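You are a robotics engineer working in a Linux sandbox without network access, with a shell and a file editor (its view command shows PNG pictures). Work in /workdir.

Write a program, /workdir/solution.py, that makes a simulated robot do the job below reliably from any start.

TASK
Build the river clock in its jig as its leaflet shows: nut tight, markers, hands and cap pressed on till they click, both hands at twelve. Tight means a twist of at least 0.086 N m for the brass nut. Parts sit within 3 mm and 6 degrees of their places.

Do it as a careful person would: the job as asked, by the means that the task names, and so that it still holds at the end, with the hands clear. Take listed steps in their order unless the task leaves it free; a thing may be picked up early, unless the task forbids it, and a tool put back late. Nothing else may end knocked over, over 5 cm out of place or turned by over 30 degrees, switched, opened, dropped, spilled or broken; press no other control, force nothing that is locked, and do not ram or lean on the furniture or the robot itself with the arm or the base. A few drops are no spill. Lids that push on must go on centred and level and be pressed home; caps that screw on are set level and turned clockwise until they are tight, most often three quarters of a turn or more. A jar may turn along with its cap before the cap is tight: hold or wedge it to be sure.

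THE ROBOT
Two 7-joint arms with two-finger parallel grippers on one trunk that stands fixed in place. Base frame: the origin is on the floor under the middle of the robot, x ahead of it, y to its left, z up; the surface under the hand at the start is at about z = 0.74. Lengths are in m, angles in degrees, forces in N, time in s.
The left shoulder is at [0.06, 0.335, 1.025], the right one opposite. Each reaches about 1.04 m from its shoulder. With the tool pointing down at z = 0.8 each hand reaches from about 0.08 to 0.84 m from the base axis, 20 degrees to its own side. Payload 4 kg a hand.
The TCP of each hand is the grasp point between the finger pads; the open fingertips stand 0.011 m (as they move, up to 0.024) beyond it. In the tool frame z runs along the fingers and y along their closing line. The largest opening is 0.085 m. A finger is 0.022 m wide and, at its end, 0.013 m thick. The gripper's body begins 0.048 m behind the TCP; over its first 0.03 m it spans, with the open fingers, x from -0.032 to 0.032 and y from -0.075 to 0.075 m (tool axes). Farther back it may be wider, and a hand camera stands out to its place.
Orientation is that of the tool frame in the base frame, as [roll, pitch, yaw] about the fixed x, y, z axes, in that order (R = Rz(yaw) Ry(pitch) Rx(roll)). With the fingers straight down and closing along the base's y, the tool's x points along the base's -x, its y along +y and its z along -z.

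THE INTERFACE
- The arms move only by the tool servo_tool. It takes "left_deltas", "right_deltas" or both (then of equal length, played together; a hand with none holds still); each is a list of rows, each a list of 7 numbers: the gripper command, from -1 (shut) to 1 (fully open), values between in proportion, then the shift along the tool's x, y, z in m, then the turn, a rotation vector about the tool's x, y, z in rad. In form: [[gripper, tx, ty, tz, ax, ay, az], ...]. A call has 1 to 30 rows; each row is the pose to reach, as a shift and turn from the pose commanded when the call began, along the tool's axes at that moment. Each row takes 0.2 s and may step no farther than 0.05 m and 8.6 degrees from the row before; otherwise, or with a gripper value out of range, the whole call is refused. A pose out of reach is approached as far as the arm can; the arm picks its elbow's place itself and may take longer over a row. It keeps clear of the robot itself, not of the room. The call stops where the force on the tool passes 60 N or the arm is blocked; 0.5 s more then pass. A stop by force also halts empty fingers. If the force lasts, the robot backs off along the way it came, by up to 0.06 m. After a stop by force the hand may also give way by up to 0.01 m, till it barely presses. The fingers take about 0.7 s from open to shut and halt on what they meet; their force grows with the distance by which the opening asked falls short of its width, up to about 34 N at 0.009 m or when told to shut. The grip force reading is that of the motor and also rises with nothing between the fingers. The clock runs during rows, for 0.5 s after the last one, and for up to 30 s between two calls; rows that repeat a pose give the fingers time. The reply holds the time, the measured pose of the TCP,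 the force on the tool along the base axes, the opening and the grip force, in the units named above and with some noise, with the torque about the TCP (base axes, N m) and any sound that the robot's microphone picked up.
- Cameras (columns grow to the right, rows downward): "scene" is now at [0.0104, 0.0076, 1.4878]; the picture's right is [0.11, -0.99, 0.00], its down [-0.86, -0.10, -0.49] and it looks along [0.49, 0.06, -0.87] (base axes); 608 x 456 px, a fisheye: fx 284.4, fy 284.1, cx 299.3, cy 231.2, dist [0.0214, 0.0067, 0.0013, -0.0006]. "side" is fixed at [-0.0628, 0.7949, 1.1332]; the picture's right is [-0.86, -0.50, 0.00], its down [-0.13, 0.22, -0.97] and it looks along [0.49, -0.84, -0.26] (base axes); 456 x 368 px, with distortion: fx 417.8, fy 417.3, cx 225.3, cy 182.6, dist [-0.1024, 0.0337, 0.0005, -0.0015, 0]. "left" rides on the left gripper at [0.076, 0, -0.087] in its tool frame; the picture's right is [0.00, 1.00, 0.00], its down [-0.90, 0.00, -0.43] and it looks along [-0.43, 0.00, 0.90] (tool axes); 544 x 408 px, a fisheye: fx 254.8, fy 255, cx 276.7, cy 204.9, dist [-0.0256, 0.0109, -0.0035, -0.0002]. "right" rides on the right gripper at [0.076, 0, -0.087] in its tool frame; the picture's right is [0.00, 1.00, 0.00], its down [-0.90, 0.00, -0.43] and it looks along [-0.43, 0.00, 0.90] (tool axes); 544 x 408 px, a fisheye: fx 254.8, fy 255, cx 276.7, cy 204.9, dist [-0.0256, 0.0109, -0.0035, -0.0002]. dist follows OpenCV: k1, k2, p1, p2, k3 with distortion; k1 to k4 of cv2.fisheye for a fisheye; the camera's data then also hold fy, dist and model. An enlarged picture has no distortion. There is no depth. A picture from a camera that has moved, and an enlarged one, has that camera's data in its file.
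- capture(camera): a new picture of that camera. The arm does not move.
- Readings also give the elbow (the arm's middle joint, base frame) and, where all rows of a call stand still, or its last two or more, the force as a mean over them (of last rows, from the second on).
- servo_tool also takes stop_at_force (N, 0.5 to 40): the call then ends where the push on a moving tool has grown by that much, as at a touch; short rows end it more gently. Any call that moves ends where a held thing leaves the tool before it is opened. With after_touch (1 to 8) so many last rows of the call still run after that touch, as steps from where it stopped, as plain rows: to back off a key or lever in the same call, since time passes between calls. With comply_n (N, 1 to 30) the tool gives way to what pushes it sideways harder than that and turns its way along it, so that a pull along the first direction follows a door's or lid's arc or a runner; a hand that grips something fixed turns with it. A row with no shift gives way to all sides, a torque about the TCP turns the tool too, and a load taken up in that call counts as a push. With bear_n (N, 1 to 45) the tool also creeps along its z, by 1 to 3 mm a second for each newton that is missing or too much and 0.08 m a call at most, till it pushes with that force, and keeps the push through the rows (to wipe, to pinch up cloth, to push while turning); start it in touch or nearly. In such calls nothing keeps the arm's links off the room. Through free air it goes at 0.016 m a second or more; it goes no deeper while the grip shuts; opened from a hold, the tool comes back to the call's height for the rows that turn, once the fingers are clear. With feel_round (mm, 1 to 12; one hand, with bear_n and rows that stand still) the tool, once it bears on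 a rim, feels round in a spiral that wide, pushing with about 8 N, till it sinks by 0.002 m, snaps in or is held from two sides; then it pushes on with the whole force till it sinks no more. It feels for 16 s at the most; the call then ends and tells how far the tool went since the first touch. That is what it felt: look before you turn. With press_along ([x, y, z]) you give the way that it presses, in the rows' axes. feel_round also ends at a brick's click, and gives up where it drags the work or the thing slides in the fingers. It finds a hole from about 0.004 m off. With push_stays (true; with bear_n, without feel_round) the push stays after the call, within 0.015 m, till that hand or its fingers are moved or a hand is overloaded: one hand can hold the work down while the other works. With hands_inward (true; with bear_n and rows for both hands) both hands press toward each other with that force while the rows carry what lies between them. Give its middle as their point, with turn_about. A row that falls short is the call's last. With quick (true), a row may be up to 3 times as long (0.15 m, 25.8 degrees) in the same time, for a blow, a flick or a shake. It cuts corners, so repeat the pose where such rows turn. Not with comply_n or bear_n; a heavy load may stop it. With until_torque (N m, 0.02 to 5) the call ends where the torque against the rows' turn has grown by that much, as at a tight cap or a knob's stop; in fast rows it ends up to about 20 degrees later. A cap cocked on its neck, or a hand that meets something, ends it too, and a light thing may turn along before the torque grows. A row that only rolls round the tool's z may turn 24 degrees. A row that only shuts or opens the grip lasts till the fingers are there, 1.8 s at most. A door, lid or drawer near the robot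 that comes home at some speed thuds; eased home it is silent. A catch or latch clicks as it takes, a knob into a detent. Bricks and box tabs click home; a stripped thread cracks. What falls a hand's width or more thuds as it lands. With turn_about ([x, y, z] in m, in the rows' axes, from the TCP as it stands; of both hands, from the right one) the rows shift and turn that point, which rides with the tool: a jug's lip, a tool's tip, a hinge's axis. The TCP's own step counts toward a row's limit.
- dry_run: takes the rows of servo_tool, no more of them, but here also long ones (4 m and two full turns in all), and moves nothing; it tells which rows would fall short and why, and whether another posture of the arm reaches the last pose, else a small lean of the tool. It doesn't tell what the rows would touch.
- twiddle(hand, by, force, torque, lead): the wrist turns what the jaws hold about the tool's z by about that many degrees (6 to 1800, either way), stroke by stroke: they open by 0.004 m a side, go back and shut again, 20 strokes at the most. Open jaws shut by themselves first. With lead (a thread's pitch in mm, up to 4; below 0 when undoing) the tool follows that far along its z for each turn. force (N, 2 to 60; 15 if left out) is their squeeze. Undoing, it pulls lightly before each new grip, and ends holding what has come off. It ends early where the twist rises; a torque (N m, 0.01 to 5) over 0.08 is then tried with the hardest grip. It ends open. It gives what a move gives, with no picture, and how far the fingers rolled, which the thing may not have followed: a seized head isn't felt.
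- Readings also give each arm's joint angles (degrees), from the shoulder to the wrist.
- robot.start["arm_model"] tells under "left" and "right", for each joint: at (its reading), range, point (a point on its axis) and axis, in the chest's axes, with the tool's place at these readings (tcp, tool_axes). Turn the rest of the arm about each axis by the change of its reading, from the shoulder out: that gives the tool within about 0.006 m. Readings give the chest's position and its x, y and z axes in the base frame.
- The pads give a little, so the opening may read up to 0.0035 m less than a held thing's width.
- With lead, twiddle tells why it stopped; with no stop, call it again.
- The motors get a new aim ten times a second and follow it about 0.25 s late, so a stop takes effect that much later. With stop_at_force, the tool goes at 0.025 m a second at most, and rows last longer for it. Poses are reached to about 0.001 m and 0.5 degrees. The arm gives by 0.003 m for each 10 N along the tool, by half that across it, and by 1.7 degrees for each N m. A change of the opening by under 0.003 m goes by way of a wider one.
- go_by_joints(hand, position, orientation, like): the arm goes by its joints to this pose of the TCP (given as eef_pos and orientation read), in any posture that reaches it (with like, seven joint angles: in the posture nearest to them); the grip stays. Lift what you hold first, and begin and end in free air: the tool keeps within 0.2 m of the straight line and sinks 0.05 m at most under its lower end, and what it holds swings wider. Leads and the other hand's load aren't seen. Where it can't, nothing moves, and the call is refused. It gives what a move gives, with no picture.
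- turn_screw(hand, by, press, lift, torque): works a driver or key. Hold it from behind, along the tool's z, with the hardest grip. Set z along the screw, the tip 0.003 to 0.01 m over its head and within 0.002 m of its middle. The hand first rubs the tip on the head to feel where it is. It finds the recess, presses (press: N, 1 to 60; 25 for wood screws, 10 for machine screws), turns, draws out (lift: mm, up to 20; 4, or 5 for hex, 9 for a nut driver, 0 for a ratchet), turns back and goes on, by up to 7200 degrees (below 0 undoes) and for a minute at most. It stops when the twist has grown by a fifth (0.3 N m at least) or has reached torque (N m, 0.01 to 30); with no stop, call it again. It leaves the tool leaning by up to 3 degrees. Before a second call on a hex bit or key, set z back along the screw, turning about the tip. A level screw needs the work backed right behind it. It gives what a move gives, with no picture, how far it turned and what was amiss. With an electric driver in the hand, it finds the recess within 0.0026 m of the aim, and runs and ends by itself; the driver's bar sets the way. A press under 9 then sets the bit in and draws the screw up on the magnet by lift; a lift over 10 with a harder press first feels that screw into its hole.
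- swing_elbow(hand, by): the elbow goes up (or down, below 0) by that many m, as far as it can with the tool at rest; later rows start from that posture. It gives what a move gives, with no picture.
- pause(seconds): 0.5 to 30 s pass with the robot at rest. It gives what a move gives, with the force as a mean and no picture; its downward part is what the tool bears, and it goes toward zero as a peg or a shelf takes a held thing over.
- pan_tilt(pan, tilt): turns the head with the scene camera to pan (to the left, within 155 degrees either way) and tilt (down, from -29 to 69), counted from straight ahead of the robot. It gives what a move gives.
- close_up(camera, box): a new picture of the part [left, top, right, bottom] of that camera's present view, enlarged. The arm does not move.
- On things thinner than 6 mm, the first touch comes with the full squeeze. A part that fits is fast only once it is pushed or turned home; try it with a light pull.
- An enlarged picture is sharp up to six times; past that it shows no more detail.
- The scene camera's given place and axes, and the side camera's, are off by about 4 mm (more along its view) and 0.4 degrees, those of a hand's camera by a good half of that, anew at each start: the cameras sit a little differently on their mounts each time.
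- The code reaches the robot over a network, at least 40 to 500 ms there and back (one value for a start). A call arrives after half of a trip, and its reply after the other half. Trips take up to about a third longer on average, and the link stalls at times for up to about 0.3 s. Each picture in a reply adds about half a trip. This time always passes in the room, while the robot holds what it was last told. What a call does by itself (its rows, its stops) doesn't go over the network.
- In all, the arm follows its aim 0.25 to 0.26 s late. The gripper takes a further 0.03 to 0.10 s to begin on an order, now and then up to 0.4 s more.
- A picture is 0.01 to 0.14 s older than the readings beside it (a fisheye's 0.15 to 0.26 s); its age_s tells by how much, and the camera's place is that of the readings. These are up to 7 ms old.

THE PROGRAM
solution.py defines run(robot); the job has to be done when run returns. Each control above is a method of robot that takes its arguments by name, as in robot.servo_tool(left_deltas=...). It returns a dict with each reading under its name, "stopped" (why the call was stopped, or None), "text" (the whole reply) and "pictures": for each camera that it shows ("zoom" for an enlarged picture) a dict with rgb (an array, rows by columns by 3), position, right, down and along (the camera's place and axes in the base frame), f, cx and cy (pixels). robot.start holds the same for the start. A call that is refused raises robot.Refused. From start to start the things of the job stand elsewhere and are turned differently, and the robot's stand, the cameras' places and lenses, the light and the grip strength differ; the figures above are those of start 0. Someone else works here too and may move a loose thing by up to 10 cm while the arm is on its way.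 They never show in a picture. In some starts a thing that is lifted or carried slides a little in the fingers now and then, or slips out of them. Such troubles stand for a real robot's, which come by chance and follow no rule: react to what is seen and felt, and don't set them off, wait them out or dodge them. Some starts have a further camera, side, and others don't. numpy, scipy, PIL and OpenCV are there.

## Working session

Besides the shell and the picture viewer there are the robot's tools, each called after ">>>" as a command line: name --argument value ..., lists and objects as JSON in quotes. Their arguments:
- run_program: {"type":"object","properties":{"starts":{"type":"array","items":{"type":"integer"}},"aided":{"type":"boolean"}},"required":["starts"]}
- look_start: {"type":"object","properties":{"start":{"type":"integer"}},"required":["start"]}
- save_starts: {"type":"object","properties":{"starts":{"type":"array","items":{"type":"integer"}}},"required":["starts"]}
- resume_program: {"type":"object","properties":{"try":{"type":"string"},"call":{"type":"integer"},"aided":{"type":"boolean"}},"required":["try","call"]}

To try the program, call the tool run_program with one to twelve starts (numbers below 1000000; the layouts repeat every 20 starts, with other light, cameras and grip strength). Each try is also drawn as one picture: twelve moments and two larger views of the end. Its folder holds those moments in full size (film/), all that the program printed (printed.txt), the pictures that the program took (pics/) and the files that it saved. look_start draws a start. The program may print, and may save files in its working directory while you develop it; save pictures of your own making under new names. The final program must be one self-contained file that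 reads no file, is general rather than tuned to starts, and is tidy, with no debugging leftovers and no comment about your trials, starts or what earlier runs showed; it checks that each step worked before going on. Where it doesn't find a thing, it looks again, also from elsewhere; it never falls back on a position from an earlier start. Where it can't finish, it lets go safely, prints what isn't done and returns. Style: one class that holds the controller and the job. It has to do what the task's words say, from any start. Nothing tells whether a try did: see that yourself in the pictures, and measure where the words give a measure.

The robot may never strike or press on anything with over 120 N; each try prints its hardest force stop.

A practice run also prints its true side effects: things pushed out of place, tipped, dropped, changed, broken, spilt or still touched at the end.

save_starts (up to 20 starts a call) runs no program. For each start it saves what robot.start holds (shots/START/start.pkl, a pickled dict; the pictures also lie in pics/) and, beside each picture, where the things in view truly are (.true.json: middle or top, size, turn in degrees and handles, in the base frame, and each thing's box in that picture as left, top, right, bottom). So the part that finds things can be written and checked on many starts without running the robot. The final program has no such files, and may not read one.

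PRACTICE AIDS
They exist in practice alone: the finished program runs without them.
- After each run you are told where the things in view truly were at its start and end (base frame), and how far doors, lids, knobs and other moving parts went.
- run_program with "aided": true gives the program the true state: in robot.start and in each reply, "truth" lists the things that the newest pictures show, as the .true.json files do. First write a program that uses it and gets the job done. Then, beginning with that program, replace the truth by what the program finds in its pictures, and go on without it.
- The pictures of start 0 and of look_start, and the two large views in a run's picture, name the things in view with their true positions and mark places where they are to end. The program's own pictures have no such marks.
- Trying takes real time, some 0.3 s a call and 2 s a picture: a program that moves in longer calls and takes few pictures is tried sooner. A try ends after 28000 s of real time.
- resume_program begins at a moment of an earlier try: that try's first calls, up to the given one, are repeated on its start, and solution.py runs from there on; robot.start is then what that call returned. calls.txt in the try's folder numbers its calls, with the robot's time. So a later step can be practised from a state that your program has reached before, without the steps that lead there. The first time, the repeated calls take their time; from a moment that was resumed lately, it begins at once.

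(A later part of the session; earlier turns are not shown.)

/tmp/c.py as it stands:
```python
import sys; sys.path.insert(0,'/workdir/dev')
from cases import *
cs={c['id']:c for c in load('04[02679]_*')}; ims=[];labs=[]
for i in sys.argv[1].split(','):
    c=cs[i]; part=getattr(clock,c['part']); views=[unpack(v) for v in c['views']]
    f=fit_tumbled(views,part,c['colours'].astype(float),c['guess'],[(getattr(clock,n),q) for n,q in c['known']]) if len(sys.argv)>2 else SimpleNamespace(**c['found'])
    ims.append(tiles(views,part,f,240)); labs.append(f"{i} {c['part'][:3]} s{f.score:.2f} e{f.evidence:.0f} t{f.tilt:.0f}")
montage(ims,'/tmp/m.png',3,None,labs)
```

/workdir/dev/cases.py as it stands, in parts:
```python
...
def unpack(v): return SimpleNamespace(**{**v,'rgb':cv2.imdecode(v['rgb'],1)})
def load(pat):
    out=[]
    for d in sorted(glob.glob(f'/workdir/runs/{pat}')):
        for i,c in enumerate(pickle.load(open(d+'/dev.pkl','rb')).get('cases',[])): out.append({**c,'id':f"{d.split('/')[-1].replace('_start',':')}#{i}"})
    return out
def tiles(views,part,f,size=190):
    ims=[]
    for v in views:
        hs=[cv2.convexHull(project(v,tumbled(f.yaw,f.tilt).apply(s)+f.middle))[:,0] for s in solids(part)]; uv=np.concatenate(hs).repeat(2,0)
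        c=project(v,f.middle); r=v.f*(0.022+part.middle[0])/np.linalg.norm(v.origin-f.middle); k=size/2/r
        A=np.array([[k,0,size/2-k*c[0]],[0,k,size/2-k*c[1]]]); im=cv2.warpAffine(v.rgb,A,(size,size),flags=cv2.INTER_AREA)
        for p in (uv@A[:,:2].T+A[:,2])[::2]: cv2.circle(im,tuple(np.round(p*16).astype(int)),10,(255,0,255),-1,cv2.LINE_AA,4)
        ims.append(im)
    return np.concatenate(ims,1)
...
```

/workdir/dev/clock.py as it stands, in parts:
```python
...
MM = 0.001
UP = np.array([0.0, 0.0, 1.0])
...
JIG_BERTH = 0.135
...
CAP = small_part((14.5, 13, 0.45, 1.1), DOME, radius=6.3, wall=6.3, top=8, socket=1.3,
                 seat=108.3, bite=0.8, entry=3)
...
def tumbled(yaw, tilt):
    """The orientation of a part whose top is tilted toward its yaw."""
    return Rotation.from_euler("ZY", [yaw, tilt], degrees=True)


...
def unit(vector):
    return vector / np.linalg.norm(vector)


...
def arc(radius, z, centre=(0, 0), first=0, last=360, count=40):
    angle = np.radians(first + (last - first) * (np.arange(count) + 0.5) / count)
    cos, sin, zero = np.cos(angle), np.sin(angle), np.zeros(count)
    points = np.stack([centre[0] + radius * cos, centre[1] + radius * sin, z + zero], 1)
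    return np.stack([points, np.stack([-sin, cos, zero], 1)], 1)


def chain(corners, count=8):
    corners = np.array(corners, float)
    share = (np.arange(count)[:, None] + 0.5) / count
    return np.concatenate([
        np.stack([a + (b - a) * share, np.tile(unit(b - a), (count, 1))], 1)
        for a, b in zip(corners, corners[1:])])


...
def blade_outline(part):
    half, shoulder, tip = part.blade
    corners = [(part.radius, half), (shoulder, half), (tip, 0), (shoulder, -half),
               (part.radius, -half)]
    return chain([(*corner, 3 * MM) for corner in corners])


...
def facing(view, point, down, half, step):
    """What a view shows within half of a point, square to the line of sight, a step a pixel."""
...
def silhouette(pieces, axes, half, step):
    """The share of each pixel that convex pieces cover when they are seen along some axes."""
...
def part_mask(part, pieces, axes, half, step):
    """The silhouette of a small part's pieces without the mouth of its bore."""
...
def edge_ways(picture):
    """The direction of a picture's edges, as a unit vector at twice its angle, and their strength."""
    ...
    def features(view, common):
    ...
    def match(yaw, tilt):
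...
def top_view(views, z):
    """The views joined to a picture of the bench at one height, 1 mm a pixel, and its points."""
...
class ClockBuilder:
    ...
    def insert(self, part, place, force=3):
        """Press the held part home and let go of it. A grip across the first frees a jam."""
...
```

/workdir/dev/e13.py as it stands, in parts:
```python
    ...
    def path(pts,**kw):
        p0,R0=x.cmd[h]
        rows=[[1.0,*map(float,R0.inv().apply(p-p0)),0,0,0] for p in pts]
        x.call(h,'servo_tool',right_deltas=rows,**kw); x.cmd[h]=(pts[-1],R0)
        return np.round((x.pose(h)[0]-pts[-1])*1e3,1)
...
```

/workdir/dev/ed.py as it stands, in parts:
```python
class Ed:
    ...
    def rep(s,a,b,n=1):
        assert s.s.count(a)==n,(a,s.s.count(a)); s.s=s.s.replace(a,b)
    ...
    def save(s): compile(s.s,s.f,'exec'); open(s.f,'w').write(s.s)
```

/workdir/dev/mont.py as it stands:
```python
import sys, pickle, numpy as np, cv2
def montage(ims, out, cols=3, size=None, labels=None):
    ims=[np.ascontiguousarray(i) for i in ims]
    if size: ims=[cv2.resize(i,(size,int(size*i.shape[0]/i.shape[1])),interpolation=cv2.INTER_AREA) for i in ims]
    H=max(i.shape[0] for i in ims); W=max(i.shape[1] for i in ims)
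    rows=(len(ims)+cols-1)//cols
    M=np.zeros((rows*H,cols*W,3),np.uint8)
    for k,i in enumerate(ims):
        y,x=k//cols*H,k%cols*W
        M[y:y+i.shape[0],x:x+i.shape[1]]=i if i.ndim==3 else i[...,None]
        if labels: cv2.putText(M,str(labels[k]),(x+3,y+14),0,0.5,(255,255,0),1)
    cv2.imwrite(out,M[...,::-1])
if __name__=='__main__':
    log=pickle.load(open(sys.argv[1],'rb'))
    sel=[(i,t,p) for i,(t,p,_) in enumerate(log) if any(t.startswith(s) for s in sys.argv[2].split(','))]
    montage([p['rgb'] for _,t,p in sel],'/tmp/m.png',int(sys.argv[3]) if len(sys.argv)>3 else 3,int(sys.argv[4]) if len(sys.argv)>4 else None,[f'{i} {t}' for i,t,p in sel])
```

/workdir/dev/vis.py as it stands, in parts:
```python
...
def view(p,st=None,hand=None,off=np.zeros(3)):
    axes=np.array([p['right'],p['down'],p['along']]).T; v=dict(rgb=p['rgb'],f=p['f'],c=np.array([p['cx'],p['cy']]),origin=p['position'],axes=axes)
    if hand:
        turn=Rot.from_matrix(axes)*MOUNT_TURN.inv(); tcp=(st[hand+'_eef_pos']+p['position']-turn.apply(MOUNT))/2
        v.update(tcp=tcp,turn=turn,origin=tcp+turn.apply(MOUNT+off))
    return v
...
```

```bash
cd /workdir; for s in 34 38; do awk '/ cap after/,0' runs/049_start$s/trace.txt | grep "DROP\|TUMBLED\|!!\|PLAN\|grip<take\|shift<probe\|FIT" | grep -v "score -\?0.[0-4]" | cut -c1-125 | head -62; echo; done
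```

```text
    FIT#89 see<grasp score 0.53 at [557.2 -196.8 756.0] yaw 120.0 d [7.7 -0.8 0.0] 0.0
560 t1236.9 grip<take r [557.1 -197.2 781.2] 180.0,-0.2,119.9 F[-0.1 -0.9 0.5] op12.6
    DROP at [490.1 -3.8 890.2]
!!  cap RuntimeError('forced drop')
    TUMBLED#9 CAP ev 102 score 0.80 guess [494.3 -34.0 747.0] at [500.1 -35.1 742.2] yaw 353 tilt 168
    PLAN cost 123 yaw -67 lean -10 later 66 tips [501.2 -37.9 741.9] plain False ground 0.740
580 t1296.3 grip<take r [502.6 -41.4 765.6] 180.0,9.9,-66.9 F[0.7 0.3 1.1] op12.5
597 t1327.0 shift<probe r [504.2 27.5 847.5] 180.4,-66.0,123.7 F[0.2 0.4 0.4] op12.5 stopped in row 9 (right hand): touch
    TUMBLED#10 CAP ev 54 score 0.74 guess [495.5 41.3 833.0] at [495.3 40.9 831.4] yaw 308 tilt 78
    PLAN cost 60 yaw -52 lean -20 later 58 tips [494.1 42.4 829.8] plain False ground 0.826
618 t1369.3 grip<take r [499.0 36.9 851.0] 180.0,20.0,-52.0 F[-0.7 -0.1 2.9] op12.5
632 t1395.3 shift<probe r [504.6 25.8 849.5] 180.1,-58.4,124.0 F[-0.4 0.6 -0.6] op12.5 stopped in row 8 (right hand): touch
    TUMBLED#11 CAP ev 80 score 0.76 guess [495.5 41.3 833.0] at [498.3 38.0 829.2] yaw 322 tilt 150
    PLAN cost 124 yaw 142 lean 20 later -20 tips [494.4 41.0 829.8] plain False ground 0.826
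651 t1441.0 grip<take r [501.5 36.8 853.3] 179.9,-19.8,142.1 F[-0.4 -1.4 3.5] op12.1
662 t1458.8 shift<probe r [491.2 50.0 854.0] 179.9,20.0,124.1 F[-0.2 -0.9 1.0] op12.1 stopped in row 10 (right hand): touch
    TUMBLED#12 CAP ev 65 score 0.67 guess [495.5 41.3 833.0] at [500.1 35.2 829.0] yaw 353 tilt 156
    PLAN cost 137 yaw 143 lean -40 later 66 tips [505.9 30.5 833.1] plain False ground 0.826
680 t1506.8 grip<take r [493.6 40.1 851.5] 179.9,40.2,142.8 F[-0.1 -0.1 1.0] op12.1
698 t1533.3 shift<probe r [506.9 24.4 846.7] 180.4,-65.8,123.9 F[-0.7 -0.4 0.4] op12.1 stopped in row 3 (right hand): touch
!!  cap RuntimeError("it won't stand up")
    TUMBLED#13 CAP ev 52 score 0.77 guess [495.5 41.3 833.0] at [491.2 42.1 833.3] yaw 308 tilt 90
    PLAN cost 75 yaw -52 lean -20 later 66 tips [489.9 43.8 829.8] plain False ground 0.826
719 t1577.0 grip<take r [495.3 37.1 852.7] 180.1,19.9,-52.0 F[-0.5 -0.5 -0.1] op12.3
734 t1604.2 shift<probe r [505.6 25.5 846.8] 179.6,-66.0,124.7 F[0.1 0.0 0.2] op12.3 stopped in row 10 (right hand): touch
    TUMBLED#14 CAP ev 66 score 0.83 guess [495.5 41.3 833.0] at [495.7 42.5 829.1] yaw -8 tilt -6
    PLAN cost 78 yaw 97 lean -0 later 2 tips [495.8 42.5 826.0] plain True ground 0.826
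    FIT#90 see<grasp score 0.57 at [495.2 41.5 826.0] yaw 97.0 d [-0.9 -0.9 0.0] 0.0
751 t1649.3 grip<take r [495.7 40.3 851.8] 179.8,0.0,97.1 F[-0.3 -0.2 0.4] op12.2
    DROP at [463.9 70.2 882.8]
!!  cap RuntimeError('forced drop')
!!  cap RuntimeError("it isn't to be seen")
    TUMBLED#49 CAP ev 51 score 0.50 guess [456.8 -9.1 832.0] at [475.2 7.6 829.0] yaw -8 tilt 12
    PLAN cost 19 yaw 7 lean -0 later 12 tips [475.1 7.7 826.0] plain True ground 0.826
926 t2028.3 grip<take r [472.7 7.9 852.0] 180.1,0.0,7.1 F[-0.4 -1.6 0.0] op15.5
927 t2029.5 grip<take r [472.3 9.6 851.5] 180.1,0.0,7.1 F[-0.9 0.3 -0.2] op23.9
!!  cap RuntimeError('the fingers missed it')
    TUMBLED#50 CAP ev 42 score 0.51 guess [475.2 7.6 829.0] at [474.5 8.4 831.2] yaw 0 tilt 0
    PLAN cost 48 yaw 30 lean -0 later 0 tips [471.5 6.7 826.0] plain False ground 0.826
937 t2057.6 grip<take r [470.9 7.3 851.0] 180.1,0.0,29.9 F[0.0 -0.9 3.8] op15.6
    TUMBLED#65 CAP ev 51 score 0.52 guess [456.7 -9.1 832.0] at [473.8 8.8 831.1] yaw 0 tilt -12
    PLAN cost 57 yaw 30 lean -0 later -10 tips [480.1 12.3 826.0] plain False ground 0.826
1012 t2231.0 grip<take r [479.7 11.9 849.8] 180.1,0.0,30.0 F[-0.4 -0.4 4.4] op15.6
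    TUMBLED#80 CAP ev 83 score 0.85 guess [413.7 61.8 832.0] at [425.8 78.5 828.7] yaw -8 tilt -6
    PLAN cost 15 yaw 172 lean -0 later 6 tips [425.9 78.5 826.0] plain True ground 0.826
1087 t2396.4 grip<take r [426.5 77.5 849.3] 179.9,0.2,172.1 F[-0.1 0.1 1.0] op12.7
1095 t2412.2 shift<probe r [498.0 37.7 851.3] 180.0,-6.1,124.1 F[-0.4 0.5 0.3] op12.7 stopped in row 14 (right hand): touch
    TUMBLED#81 CAP ev 86 score 0.86 guess [495.5 41.3 833.0] at [496.0 41.2 831.1] yaw 4 tilt -12
    PLAN cost 81 yaw -71 lean 30 later 27 tips [498.6 34.2 831.5] plain False ground 0.826
1111 t2465.2 grip<take r [494.2 44.9 852.3] 180.1,-30.0,-70.8 F[-1.9 0.1 4.6] op12.5
1123 t2490.4 shift<probe r [497.5 38.8 852.6] 180.0,-26.7,123.9 F[-0.1 0.0 0.2] op12.5 stopped in row 14 (right hand): touch
!!  cap RuntimeError("it won't stand up")
    TUMBLED#82 CAP ev 88 score 0.87 guess [495.5 41.3 833.0] at [495.6 40.7 829.1] yaw 8 tilt -6
    PLAN cost 71 yaw 128 lean -20 later -17 tips [500.3 34.8 829.8] plain False ground 0.826
1140 t2537.6 grip<take r [494.6 42.9 851.9] 179.8,19.7,127.8 F[-0.6 0.0 0.6] op12.6
1150 t2555.7 shift<probe r [495.5 41.7 853.2] 180.0,17.0,123.9 F[-0.1 0.2 1.1] op12.6 stopped in row 14 (right hand): touch
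    TUMBLED#83 CAP ev 86 score 0.88 guess [495.5 41.3 833.0] at [495.0 41.8 830.6] yaw -8 tilt -6
    PLAN cost 76 yaw 97 lean -0 later 2 tips [495.1 41.8 826.0] plain True ground 0.826
    FIT#93 see<grasp score 0.56 at [494.5 41.6 826.0] yaw 97.0 d [-0.9 -0.2 0.0] 0.0
1163 t2595.8 grip<take r [493.5 42.8 851.5] 180.0,0.1,96.9 F[0.3 0.4 0.4] op12.3

592 t1363.9 grip<take r [510.6 -172.2 781.9] 180.0,0.1,120.1 F[-0.8 -0.8 0.6] op12.4
    DROP at [466.0 69.4 890.9]
!!  cap RuntimeError('forced drop')
    TUMBLED#18 CAP ev 38 score 0.71 guess [466.0 70.0 853.8] at [482.1 60.3 830.6] yaw 292 tilt 84
    PLAN cost 28 yaw -68 lean -10 later 66 tips [484.1 55.2 827.9] plain False ground 0.826
624 t1430.9 grip<take r [484.1 51.9 851.5] 180.0,10.0,-67.8 F[-1.4 -0.6 2.7] op12.2
640 t1459.4 shift<probe r [503.2 23.2 846.7] 179.6,-66.0,124.7 F[0.0 -0.1 0.4] op12.2 stopped in row 13 (right hand): touch
    TUMBLED#19 CAP ev 72 score 0.81 guess [494.2 37.5 833.0] at [496.0 36.2 829.6] yaw -8 tilt -12
    PLAN cost 52 yaw 127 lean -0 later 9 tips [492.0 41.8 826.0] plain False ground 0.826
657 t1494.4 grip<take r [491.6 42.7 850.0] 180.0,0.0,127.0 F[-0.6 -1.0 -0.1] op13.0
665 t1508.1 shift<probe r [491.6 42.2 852.1] 180.2,-8.6,123.9 F[0.0 0.2 0.7] op13.0 stopped in row 14 (right hand): touch
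    TUMBLED#20 CAP ev 67 score 0.68 guess [494.2 37.5 833.0] at [494.0 36.5 827.8] yaw 323 tilt 162
    PLAN cost 76 yaw -37 lean -20 later 66 tips [487.5 41.4 829.8] plain False ground 0.826
681 t1538.0 grip<take r [493.3 36.0 851.8] 180.1,20.0,-36.9 F[-0.7 -0.5 3.8] op12.6
695 t1562.1 shift<probe r [505.5 21.6 846.8] 179.1,-66.1,124.9 F[-0.6 0.8 1.4] op12.6 stopped in row 3 (right hand): touch
    TUMBLED#21 CAP ev 51 score 0.73 guess [494.2 37.5 833.0] at [491.1 39.2 830.6] yaw 300 tilt 84
    PLAN cost 19 yaw -60 lean -20 later 64 tips [488.3 44.1 829.8] plain False ground 0.826
715 t1597.6 grip<take r [492.3 36.9 854.0] 179.9,20.1,-60.0 F[-0.8 -0.9 3.3] op12.5
731 t1624.3 shift<probe r [507.4 17.8 850.5] 180.0,-64.0,124.1 F[-0.3 1.0 0.0] op12.5 stopped in row 5 (right hand): touch
!!  cap RuntimeError("it won't stand up")
    TUMBLED#22 CAP ev 76 score 0.83 guess [494.2 37.5 833.0] at [495.6 34.2 828.5] yaw 4 tilt -12
    PLAN cost 54 yaw 139 lean -0 later 9 tips [490.5 38.8 826.0] plain False ground 0.826
748 t1659.2 grip<take r [489.9 38.9 850.8] 180.0,0.1,139.1 F[0.6 0.4 0.8] op11.8
756 t1673.7 shift<probe r [492.0 40.0 851.4] 180.0,-8.4,124.2 F[-0.1 -0.1 0.8] op11.8 stopped in row 16 (right hand): touch
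    TUMBLED#23 CAP ev 73 score 0.73 guess [494.2 37.5 833.0] at [493.2 37.3 827.6] yaw 315 tilt 150
    PLAN cost 68 yaw -45 lean -20 later 66 tips [489.8 40.8 829.8] plain False ground 0.826
772 t1704.1 grip<take r [496.1 35.0 852.8] 180.0,19.7,-45.0 F[0.2 0.2 1.0] op12.6
787 t1728.6 shift<probe r [507.0 21.9 847.3] 179.9,-65.9,124.4 F[0.5 0.9 0.3] op12.6 stopped in row 5 (right hand): touch
    TUMBLED#24 CAP ev 33 score 0.58 guess [494.2 37.5 833.0] at [498.7 27.6 830.0] yaw 195 tilt 168
    PLAN cost 104 yaw 210 lean -10 later 66 tips [505.5 31.5 827.9] plain False ground 0.826
806 t1767.5 grip<take r [501.7 30.0 851.5] 180.0,10.2,-150.0 F[1.1 1.0 0.2] op12.6
819 t1787.0 shift<probe r [504.4 22.8 847.4] 179.8,-66.0,124.3 F[-1.2 0.0 1.6] op12.6 stopped in row 3 (right hand): touch
    TUMBLED#25 CAP ev 53 score 0.68 guess [494.2 37.5 833.0] at [497.5 39.0 829.8] yaw 120 tilt 96
    PLAN cost 18 yaw 120 lean -30 later 66 tips [500.2 34.2 831.5] plain False ground 0.826
839 t1818.7 grip<take r [493.9 45.3 852.1] 179.8,29.9,119.8 F[-0.1 0.4 1.1] op12.0
854 t1841.1 shift<probe r [506.1 18.1 847.9] 180.1,-66.3,124.1 F[-0.7 -1.1 0.9] op12.0 stopped in row 6 (right hand): touch
!!  cap RuntimeError("it won't stand up")
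    TUMBLED#26 CAP ev 66 score 0.82 guess [494.2 37.5 833.0] at [494.6 37.6 830.3] yaw -8 tilt -6
    PLAN cost 45 yaw 127 lean -0 later 4 tips [490.4 43.2 826.0] plain False ground 0.826
871 t1879.3 grip<take r [490.3 43.1 850.7] 180.0,0.1,127.1 F[-0.8 -0.3 0.5] op12.0
877 t1891.3 shift<probe r [490.5 42.6 850.9] 179.9,-4.1,124.1 F[-1.1 0.7 1.5] op12.0 stopped in row 15 (right hand): touch
    TUMBLED#27 CAP ev 75 score 0.86 guess [494.2 37.5 833.0] at [493.5 38.5 828.3] yaw -8 tilt -12
    PLAN cost 29 yaw 97 lean -0 later 3 tips [493.7 38.5 826.0] plain True ground 0.826
    FIT#77 see<grasp score 0.57 at [493.3 38.1 826.0] yaw 97.0 d [-1.0 -0.3 0.0] 0.0
891 t1914.9 grip<take r [493.7 38.3 851.4] 180.0,-0.2,97.0 F[0.0 0.8 -0.1] op12.4
    DROP at [493.3 38.1 866.4]
!!  cap RuntimeError('forced drop')
    TUMBLED#32 CAP ev 86 score 0.87 guess [504.8 12.8 832.0] at [493.3 37.2 828.6] yaw 0 tilt 0
    PLAN cost 27 yaw 135 lean -0 later 0 tips [493.3 37.2 826.0] plain True ground 0.826
    FIT#78 see<grasp score 0.56 at [494.6 39.5 826.0] yaw 135.0 d [1.3 2.3 0.0] 0.0
923 t1981.7 grip<take r [495.0 40.5 851.3] 180.0,0.1,135.0 F[0.2 0.1 0.0] op12.6
    FIT#80 see<see_seated score 0.59 at [466.3 70.0 848.3] yaw 90.0 d [0.3 0.0 0.0] 0.0
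```

```bash
cd /workdir; python3 /tmp/c.py "049:38#19,049:38#20,049:38#21,049:38#22,049:38#23,049:38#24,049:38#25,049:38#26,049:34#9,049:34#11,049:35#10,049:35#12"
```

```text
(no output)
```

View /tmp/m.png

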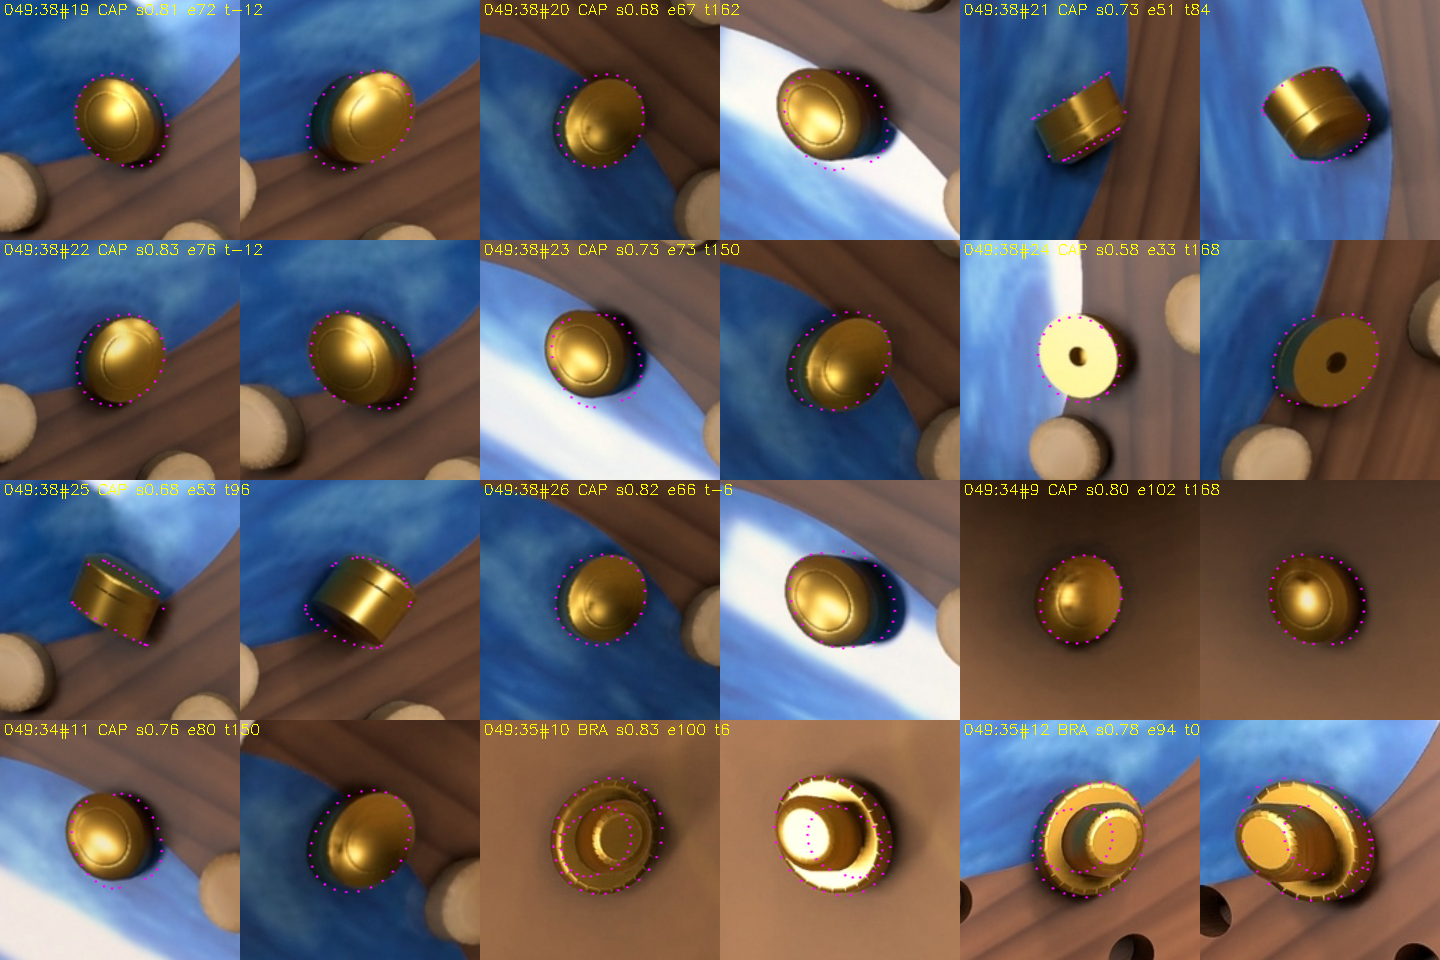

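```bash
cd /workdir; cp dev/clock.py dev/clock_v6.py; cat dev/ed.py; cat > /tmp/capf.py <<'E'
import sys; sys.path.insert(0,'/workdir/dev')
from cases import *
ims=[];labs=[]
for c in load('04[02679]_*'):
    f=c['found']
    if c['part']!='CAP' or f['score']<0.5 or abs(f['up'][2])<0.8: continue
    row=[];t=[]
    for v in c['views']:
        v=unpack(v); face=f['middle']+3*MM*UP
        p=facing(v,face,unit(np.cross(face-v.origin,[1,0,0])),7*MM,0.2*MM)
        g=cv2.GaussianBlur(np.log(p.rgb.astype('f4')+12).mean(2),(0,0),1.5)
        r=np.linalg.norm(p.points-face,axis=2)/MM
        k=np.where(r<2.5,g,9).argmin(); r2=np.linalg.norm(p.points-p.points.reshape(-1,3)[k],axis=2)/MM
        row.append(np.percentile(g[(r2>2)&(r2<3)],10)-g.flat[k]); t.append(cv2.resize(p.rgb,(110,110)))
    ims.append(np.concatenate(t,1)); labs.append(f"{c['id'][1:]} {row[0]:.2f} {row[1]:.2f}")
montage(ims,'/tmp/m.png',6,None,labs)
E
python3 /tmp/capf.py
```

```text
class Ed:
    def __init__(s,f='/workdir/dev/clock.py'): s.f=f; s.s=open(f).read()
    def rep(s,a,b,n=1):
        assert s.s.count(a)==n,(a,s.s.count(a)); s.s=s.s.replace(a,b)
    def span(s,a,b,new):
        i=s.s.index(a); j=s.s.index(b,i); s.s=s.s[:i]+new+s.s[j:]
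    def save(s): compile(s.s,s.f,'exec'); open(s.f,'w').write(s.s)
```

View /tmp/m.png

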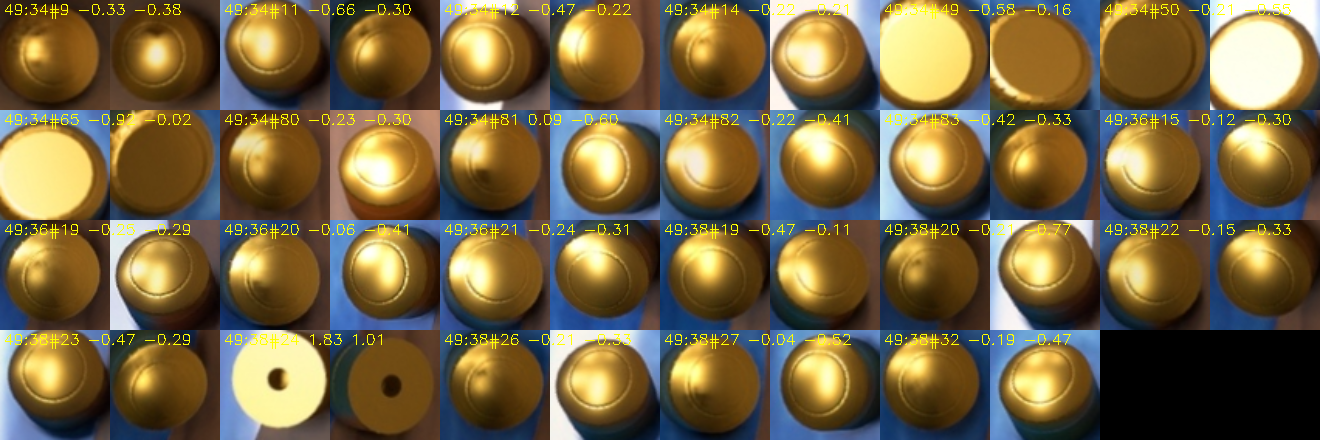

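```bash
cd /workdir; cat > /tmp/e.py <<'E'
import sys; sys.path.insert(0,'/workdir/dev')
from ed import Ed
e=Ed()
# socket by its own test
e.rep('''    socket: radius of the hole in its underside
''','')
e.rep('''    sizes = {"bore": 0, "socket": millimetres.get("bore", 0), "stem": 0, "shank": 0,
             "top": millimetres["wall"], **millimetres}''','''    sizes = {"bore": 0, "stem": 0, "shank": 0, "top": millimetres["wall"], **millimetres}''')
e.rep("range(-30, 31, 15), (0, 90, 162)","range(-30, 31, 15), (0, 90)")
e.rep("top=8, socket=1.3,","top=8,")
e.rep('''    radius, z = (part.bore, part.wall) if axes[2, 2] < 0 else (part.socket, 0)
    if radius and abs(axes[2, 2]) > 0.3:
        mask *= 1 - silhouette([arc(radius, z)[:, 0] - part.middle], axes, half, step)
''','''    if part.bore and abs(axes[2, 2]) > 0.3:
        mouth = arc(part.bore, part.wall * (axes[2, 2] < 0))[:, 0] - part.middle
        mask *= 1 - silhouette([mouth], axes, half, step)
''')
e.rep('''def tumbled(yaw, tilt):
    """The orientation of a part whose top is tilted toward its yaw."""
    return Rotation.from_euler("ZY", [yaw, tilt], degrees=True)
''','''def tumbled(yaw, tilt, roll):
    """The orientation of a part whose top is tilted toward its yaw."""
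    return Rotation.from_euler("ZYX", [yaw, tilt, roll], degrees=True)
''')
e.rep('''        pieces.append(blade_outline(part))
''','''        pieces.append(np.concatenate([blade_outline(part, z) for z in (0, BLADE_THICKNESS)]))
''')
e.rep("def blade_outline(part):","def blade_outline(part, z):")
e.rep("return chain([(*corner, 3 * MM) for corner in corners])","return chain([(*corner, z) for corner in corners])")
e.rep("edges = [arc(part.radius, part.wall, count=24), blade_outline(part)]","edges = [arc(part.radius, part.wall, count=24), blade_outline(part, BLADE_THICKNESS)]")
e.rep("JIG_BERTH = 0.135\n","BLADE_THICKNESS, JIG_BERTH = 3 * MM, 0.135\n")
e.rep('''def covered(view, points, known):''','''def socket_depth(view, face):
    """How much darker than all round it the darkest spot near the middle of a face is."""
    patch = facing(view, face, unit(np.cross(face - view.origin, [1, 0, 0])), 6 * MM, 0.2 * MM)
    grey = cv2.GaussianBlur(np.log(patch.rgb + 12.0).mean(2), (0, 0), 1.5).ravel()
    points = patch.points.reshape(-1, 3)
    darkest = np.where(np.linalg.norm(points - face, axis=1) < 2.5 * MM, grey, np.inf).argmin()
    ring = np.abs(np.linalg.norm(points - points[darkest], axis=1) - 2.5 * MM) < 0.5 * MM
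    return np.percentile(grey[ring], 10) - grey[darkest]


def covered(view, points, known):''')
e.rep('''    def match(yaw, tilt):
        turn, maps, edges, hues = tumbled(yaw, tilt), [], [], []
        for patch in patches:
            mask = part_mask(part, pieces, turn.as_matrix().T @ patch.axes, size, step)
            ways, strength = edge_ways(mask)
''','''    def match(yaw, tilt, roll):
        turn, maps, edges, hues = tumbled(yaw, tilt, roll), [], [], []
        for patch in patches:
            axes = turn.as_matrix().T @ patch.axes
            mask = part_mask(part, pieces, axes, size, step)
            stem_in_front = pieces[1:] if part.stem and axes[2, 2] > 0.7 else []
            ways, strength = edge_ways(mask + silhouette(stem_in_front, axes, size, step))
''')
e.rep("score=score, yaw=yaw, tilt=tilt,\n","score=score, yaw=yaw, tilt=tilt, roll=roll,\n")
e.span('''    turns = [(yaw, tilt) for tilt in part.tilts''','''def top_view(''','''    yaws = range(0, 360, 10 if part.blade.size else 15)
    turns = [(yaw, tilt, 0) for tilt in part.tilts for yaw in yaws
             if tilt % 180 or part.blade.size or not yaw]
    turns += [(yaw, 0, 90) for yaw in yaws if part.blade.size]
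    for step, span in ((0.8 * MM, 0.022), (0.4 * MM, 4 * MM), (0.3 * MM, 3 * MM)):
        down = unit(np.cross(*(guess - view.origin for view in views)))
        patches = [features(view, common) for view, common in zip(views, commons)]
        found = max((match(*turn) for turn in turns), key=lambda one: one.evidence + one.up[2])
        guess = found.middle
        if span < 0.01:
            turns = list(itertools.product(found.yaw + np.arange(-8, 9, 4),
                                           found.tilt + np.arange(-12, 13, 6),
                                           {found.roll, -found.roll}))
    if part is CAP and found.up[2] > 0.8:
        if np.mean([socket_depth(view, guess + 3 * MM * UP) for view in views]) > 0.3:
            return match(found.yaw + 180, 180 - found.tilt, 0)
    return found


''')
e.save()
E
python3 /tmp/e.py; sed -i 's/tumbled(f.yaw,f.tilt)/tumbled(f.yaw,f.tilt,getattr(f,"roll",0))/' dev/cases.py; sed -i 's/t{f.tilt:.0f}")/t{f.tilt:.0f} r{getattr(f,\x27roll\x27,0)}")/' /tmp/c.py
time python3 /tmp/c.py "049:32#21,049:32#13,049:32#12,049:32#1,049:38#20,049:38#24,049:38#8,049:38#9,049:34#9,049:34#11,049:35#10,049:35#12" refit
```

```text
real	1m10.223s
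user	1m1.013s
sys	0m9.372s
```

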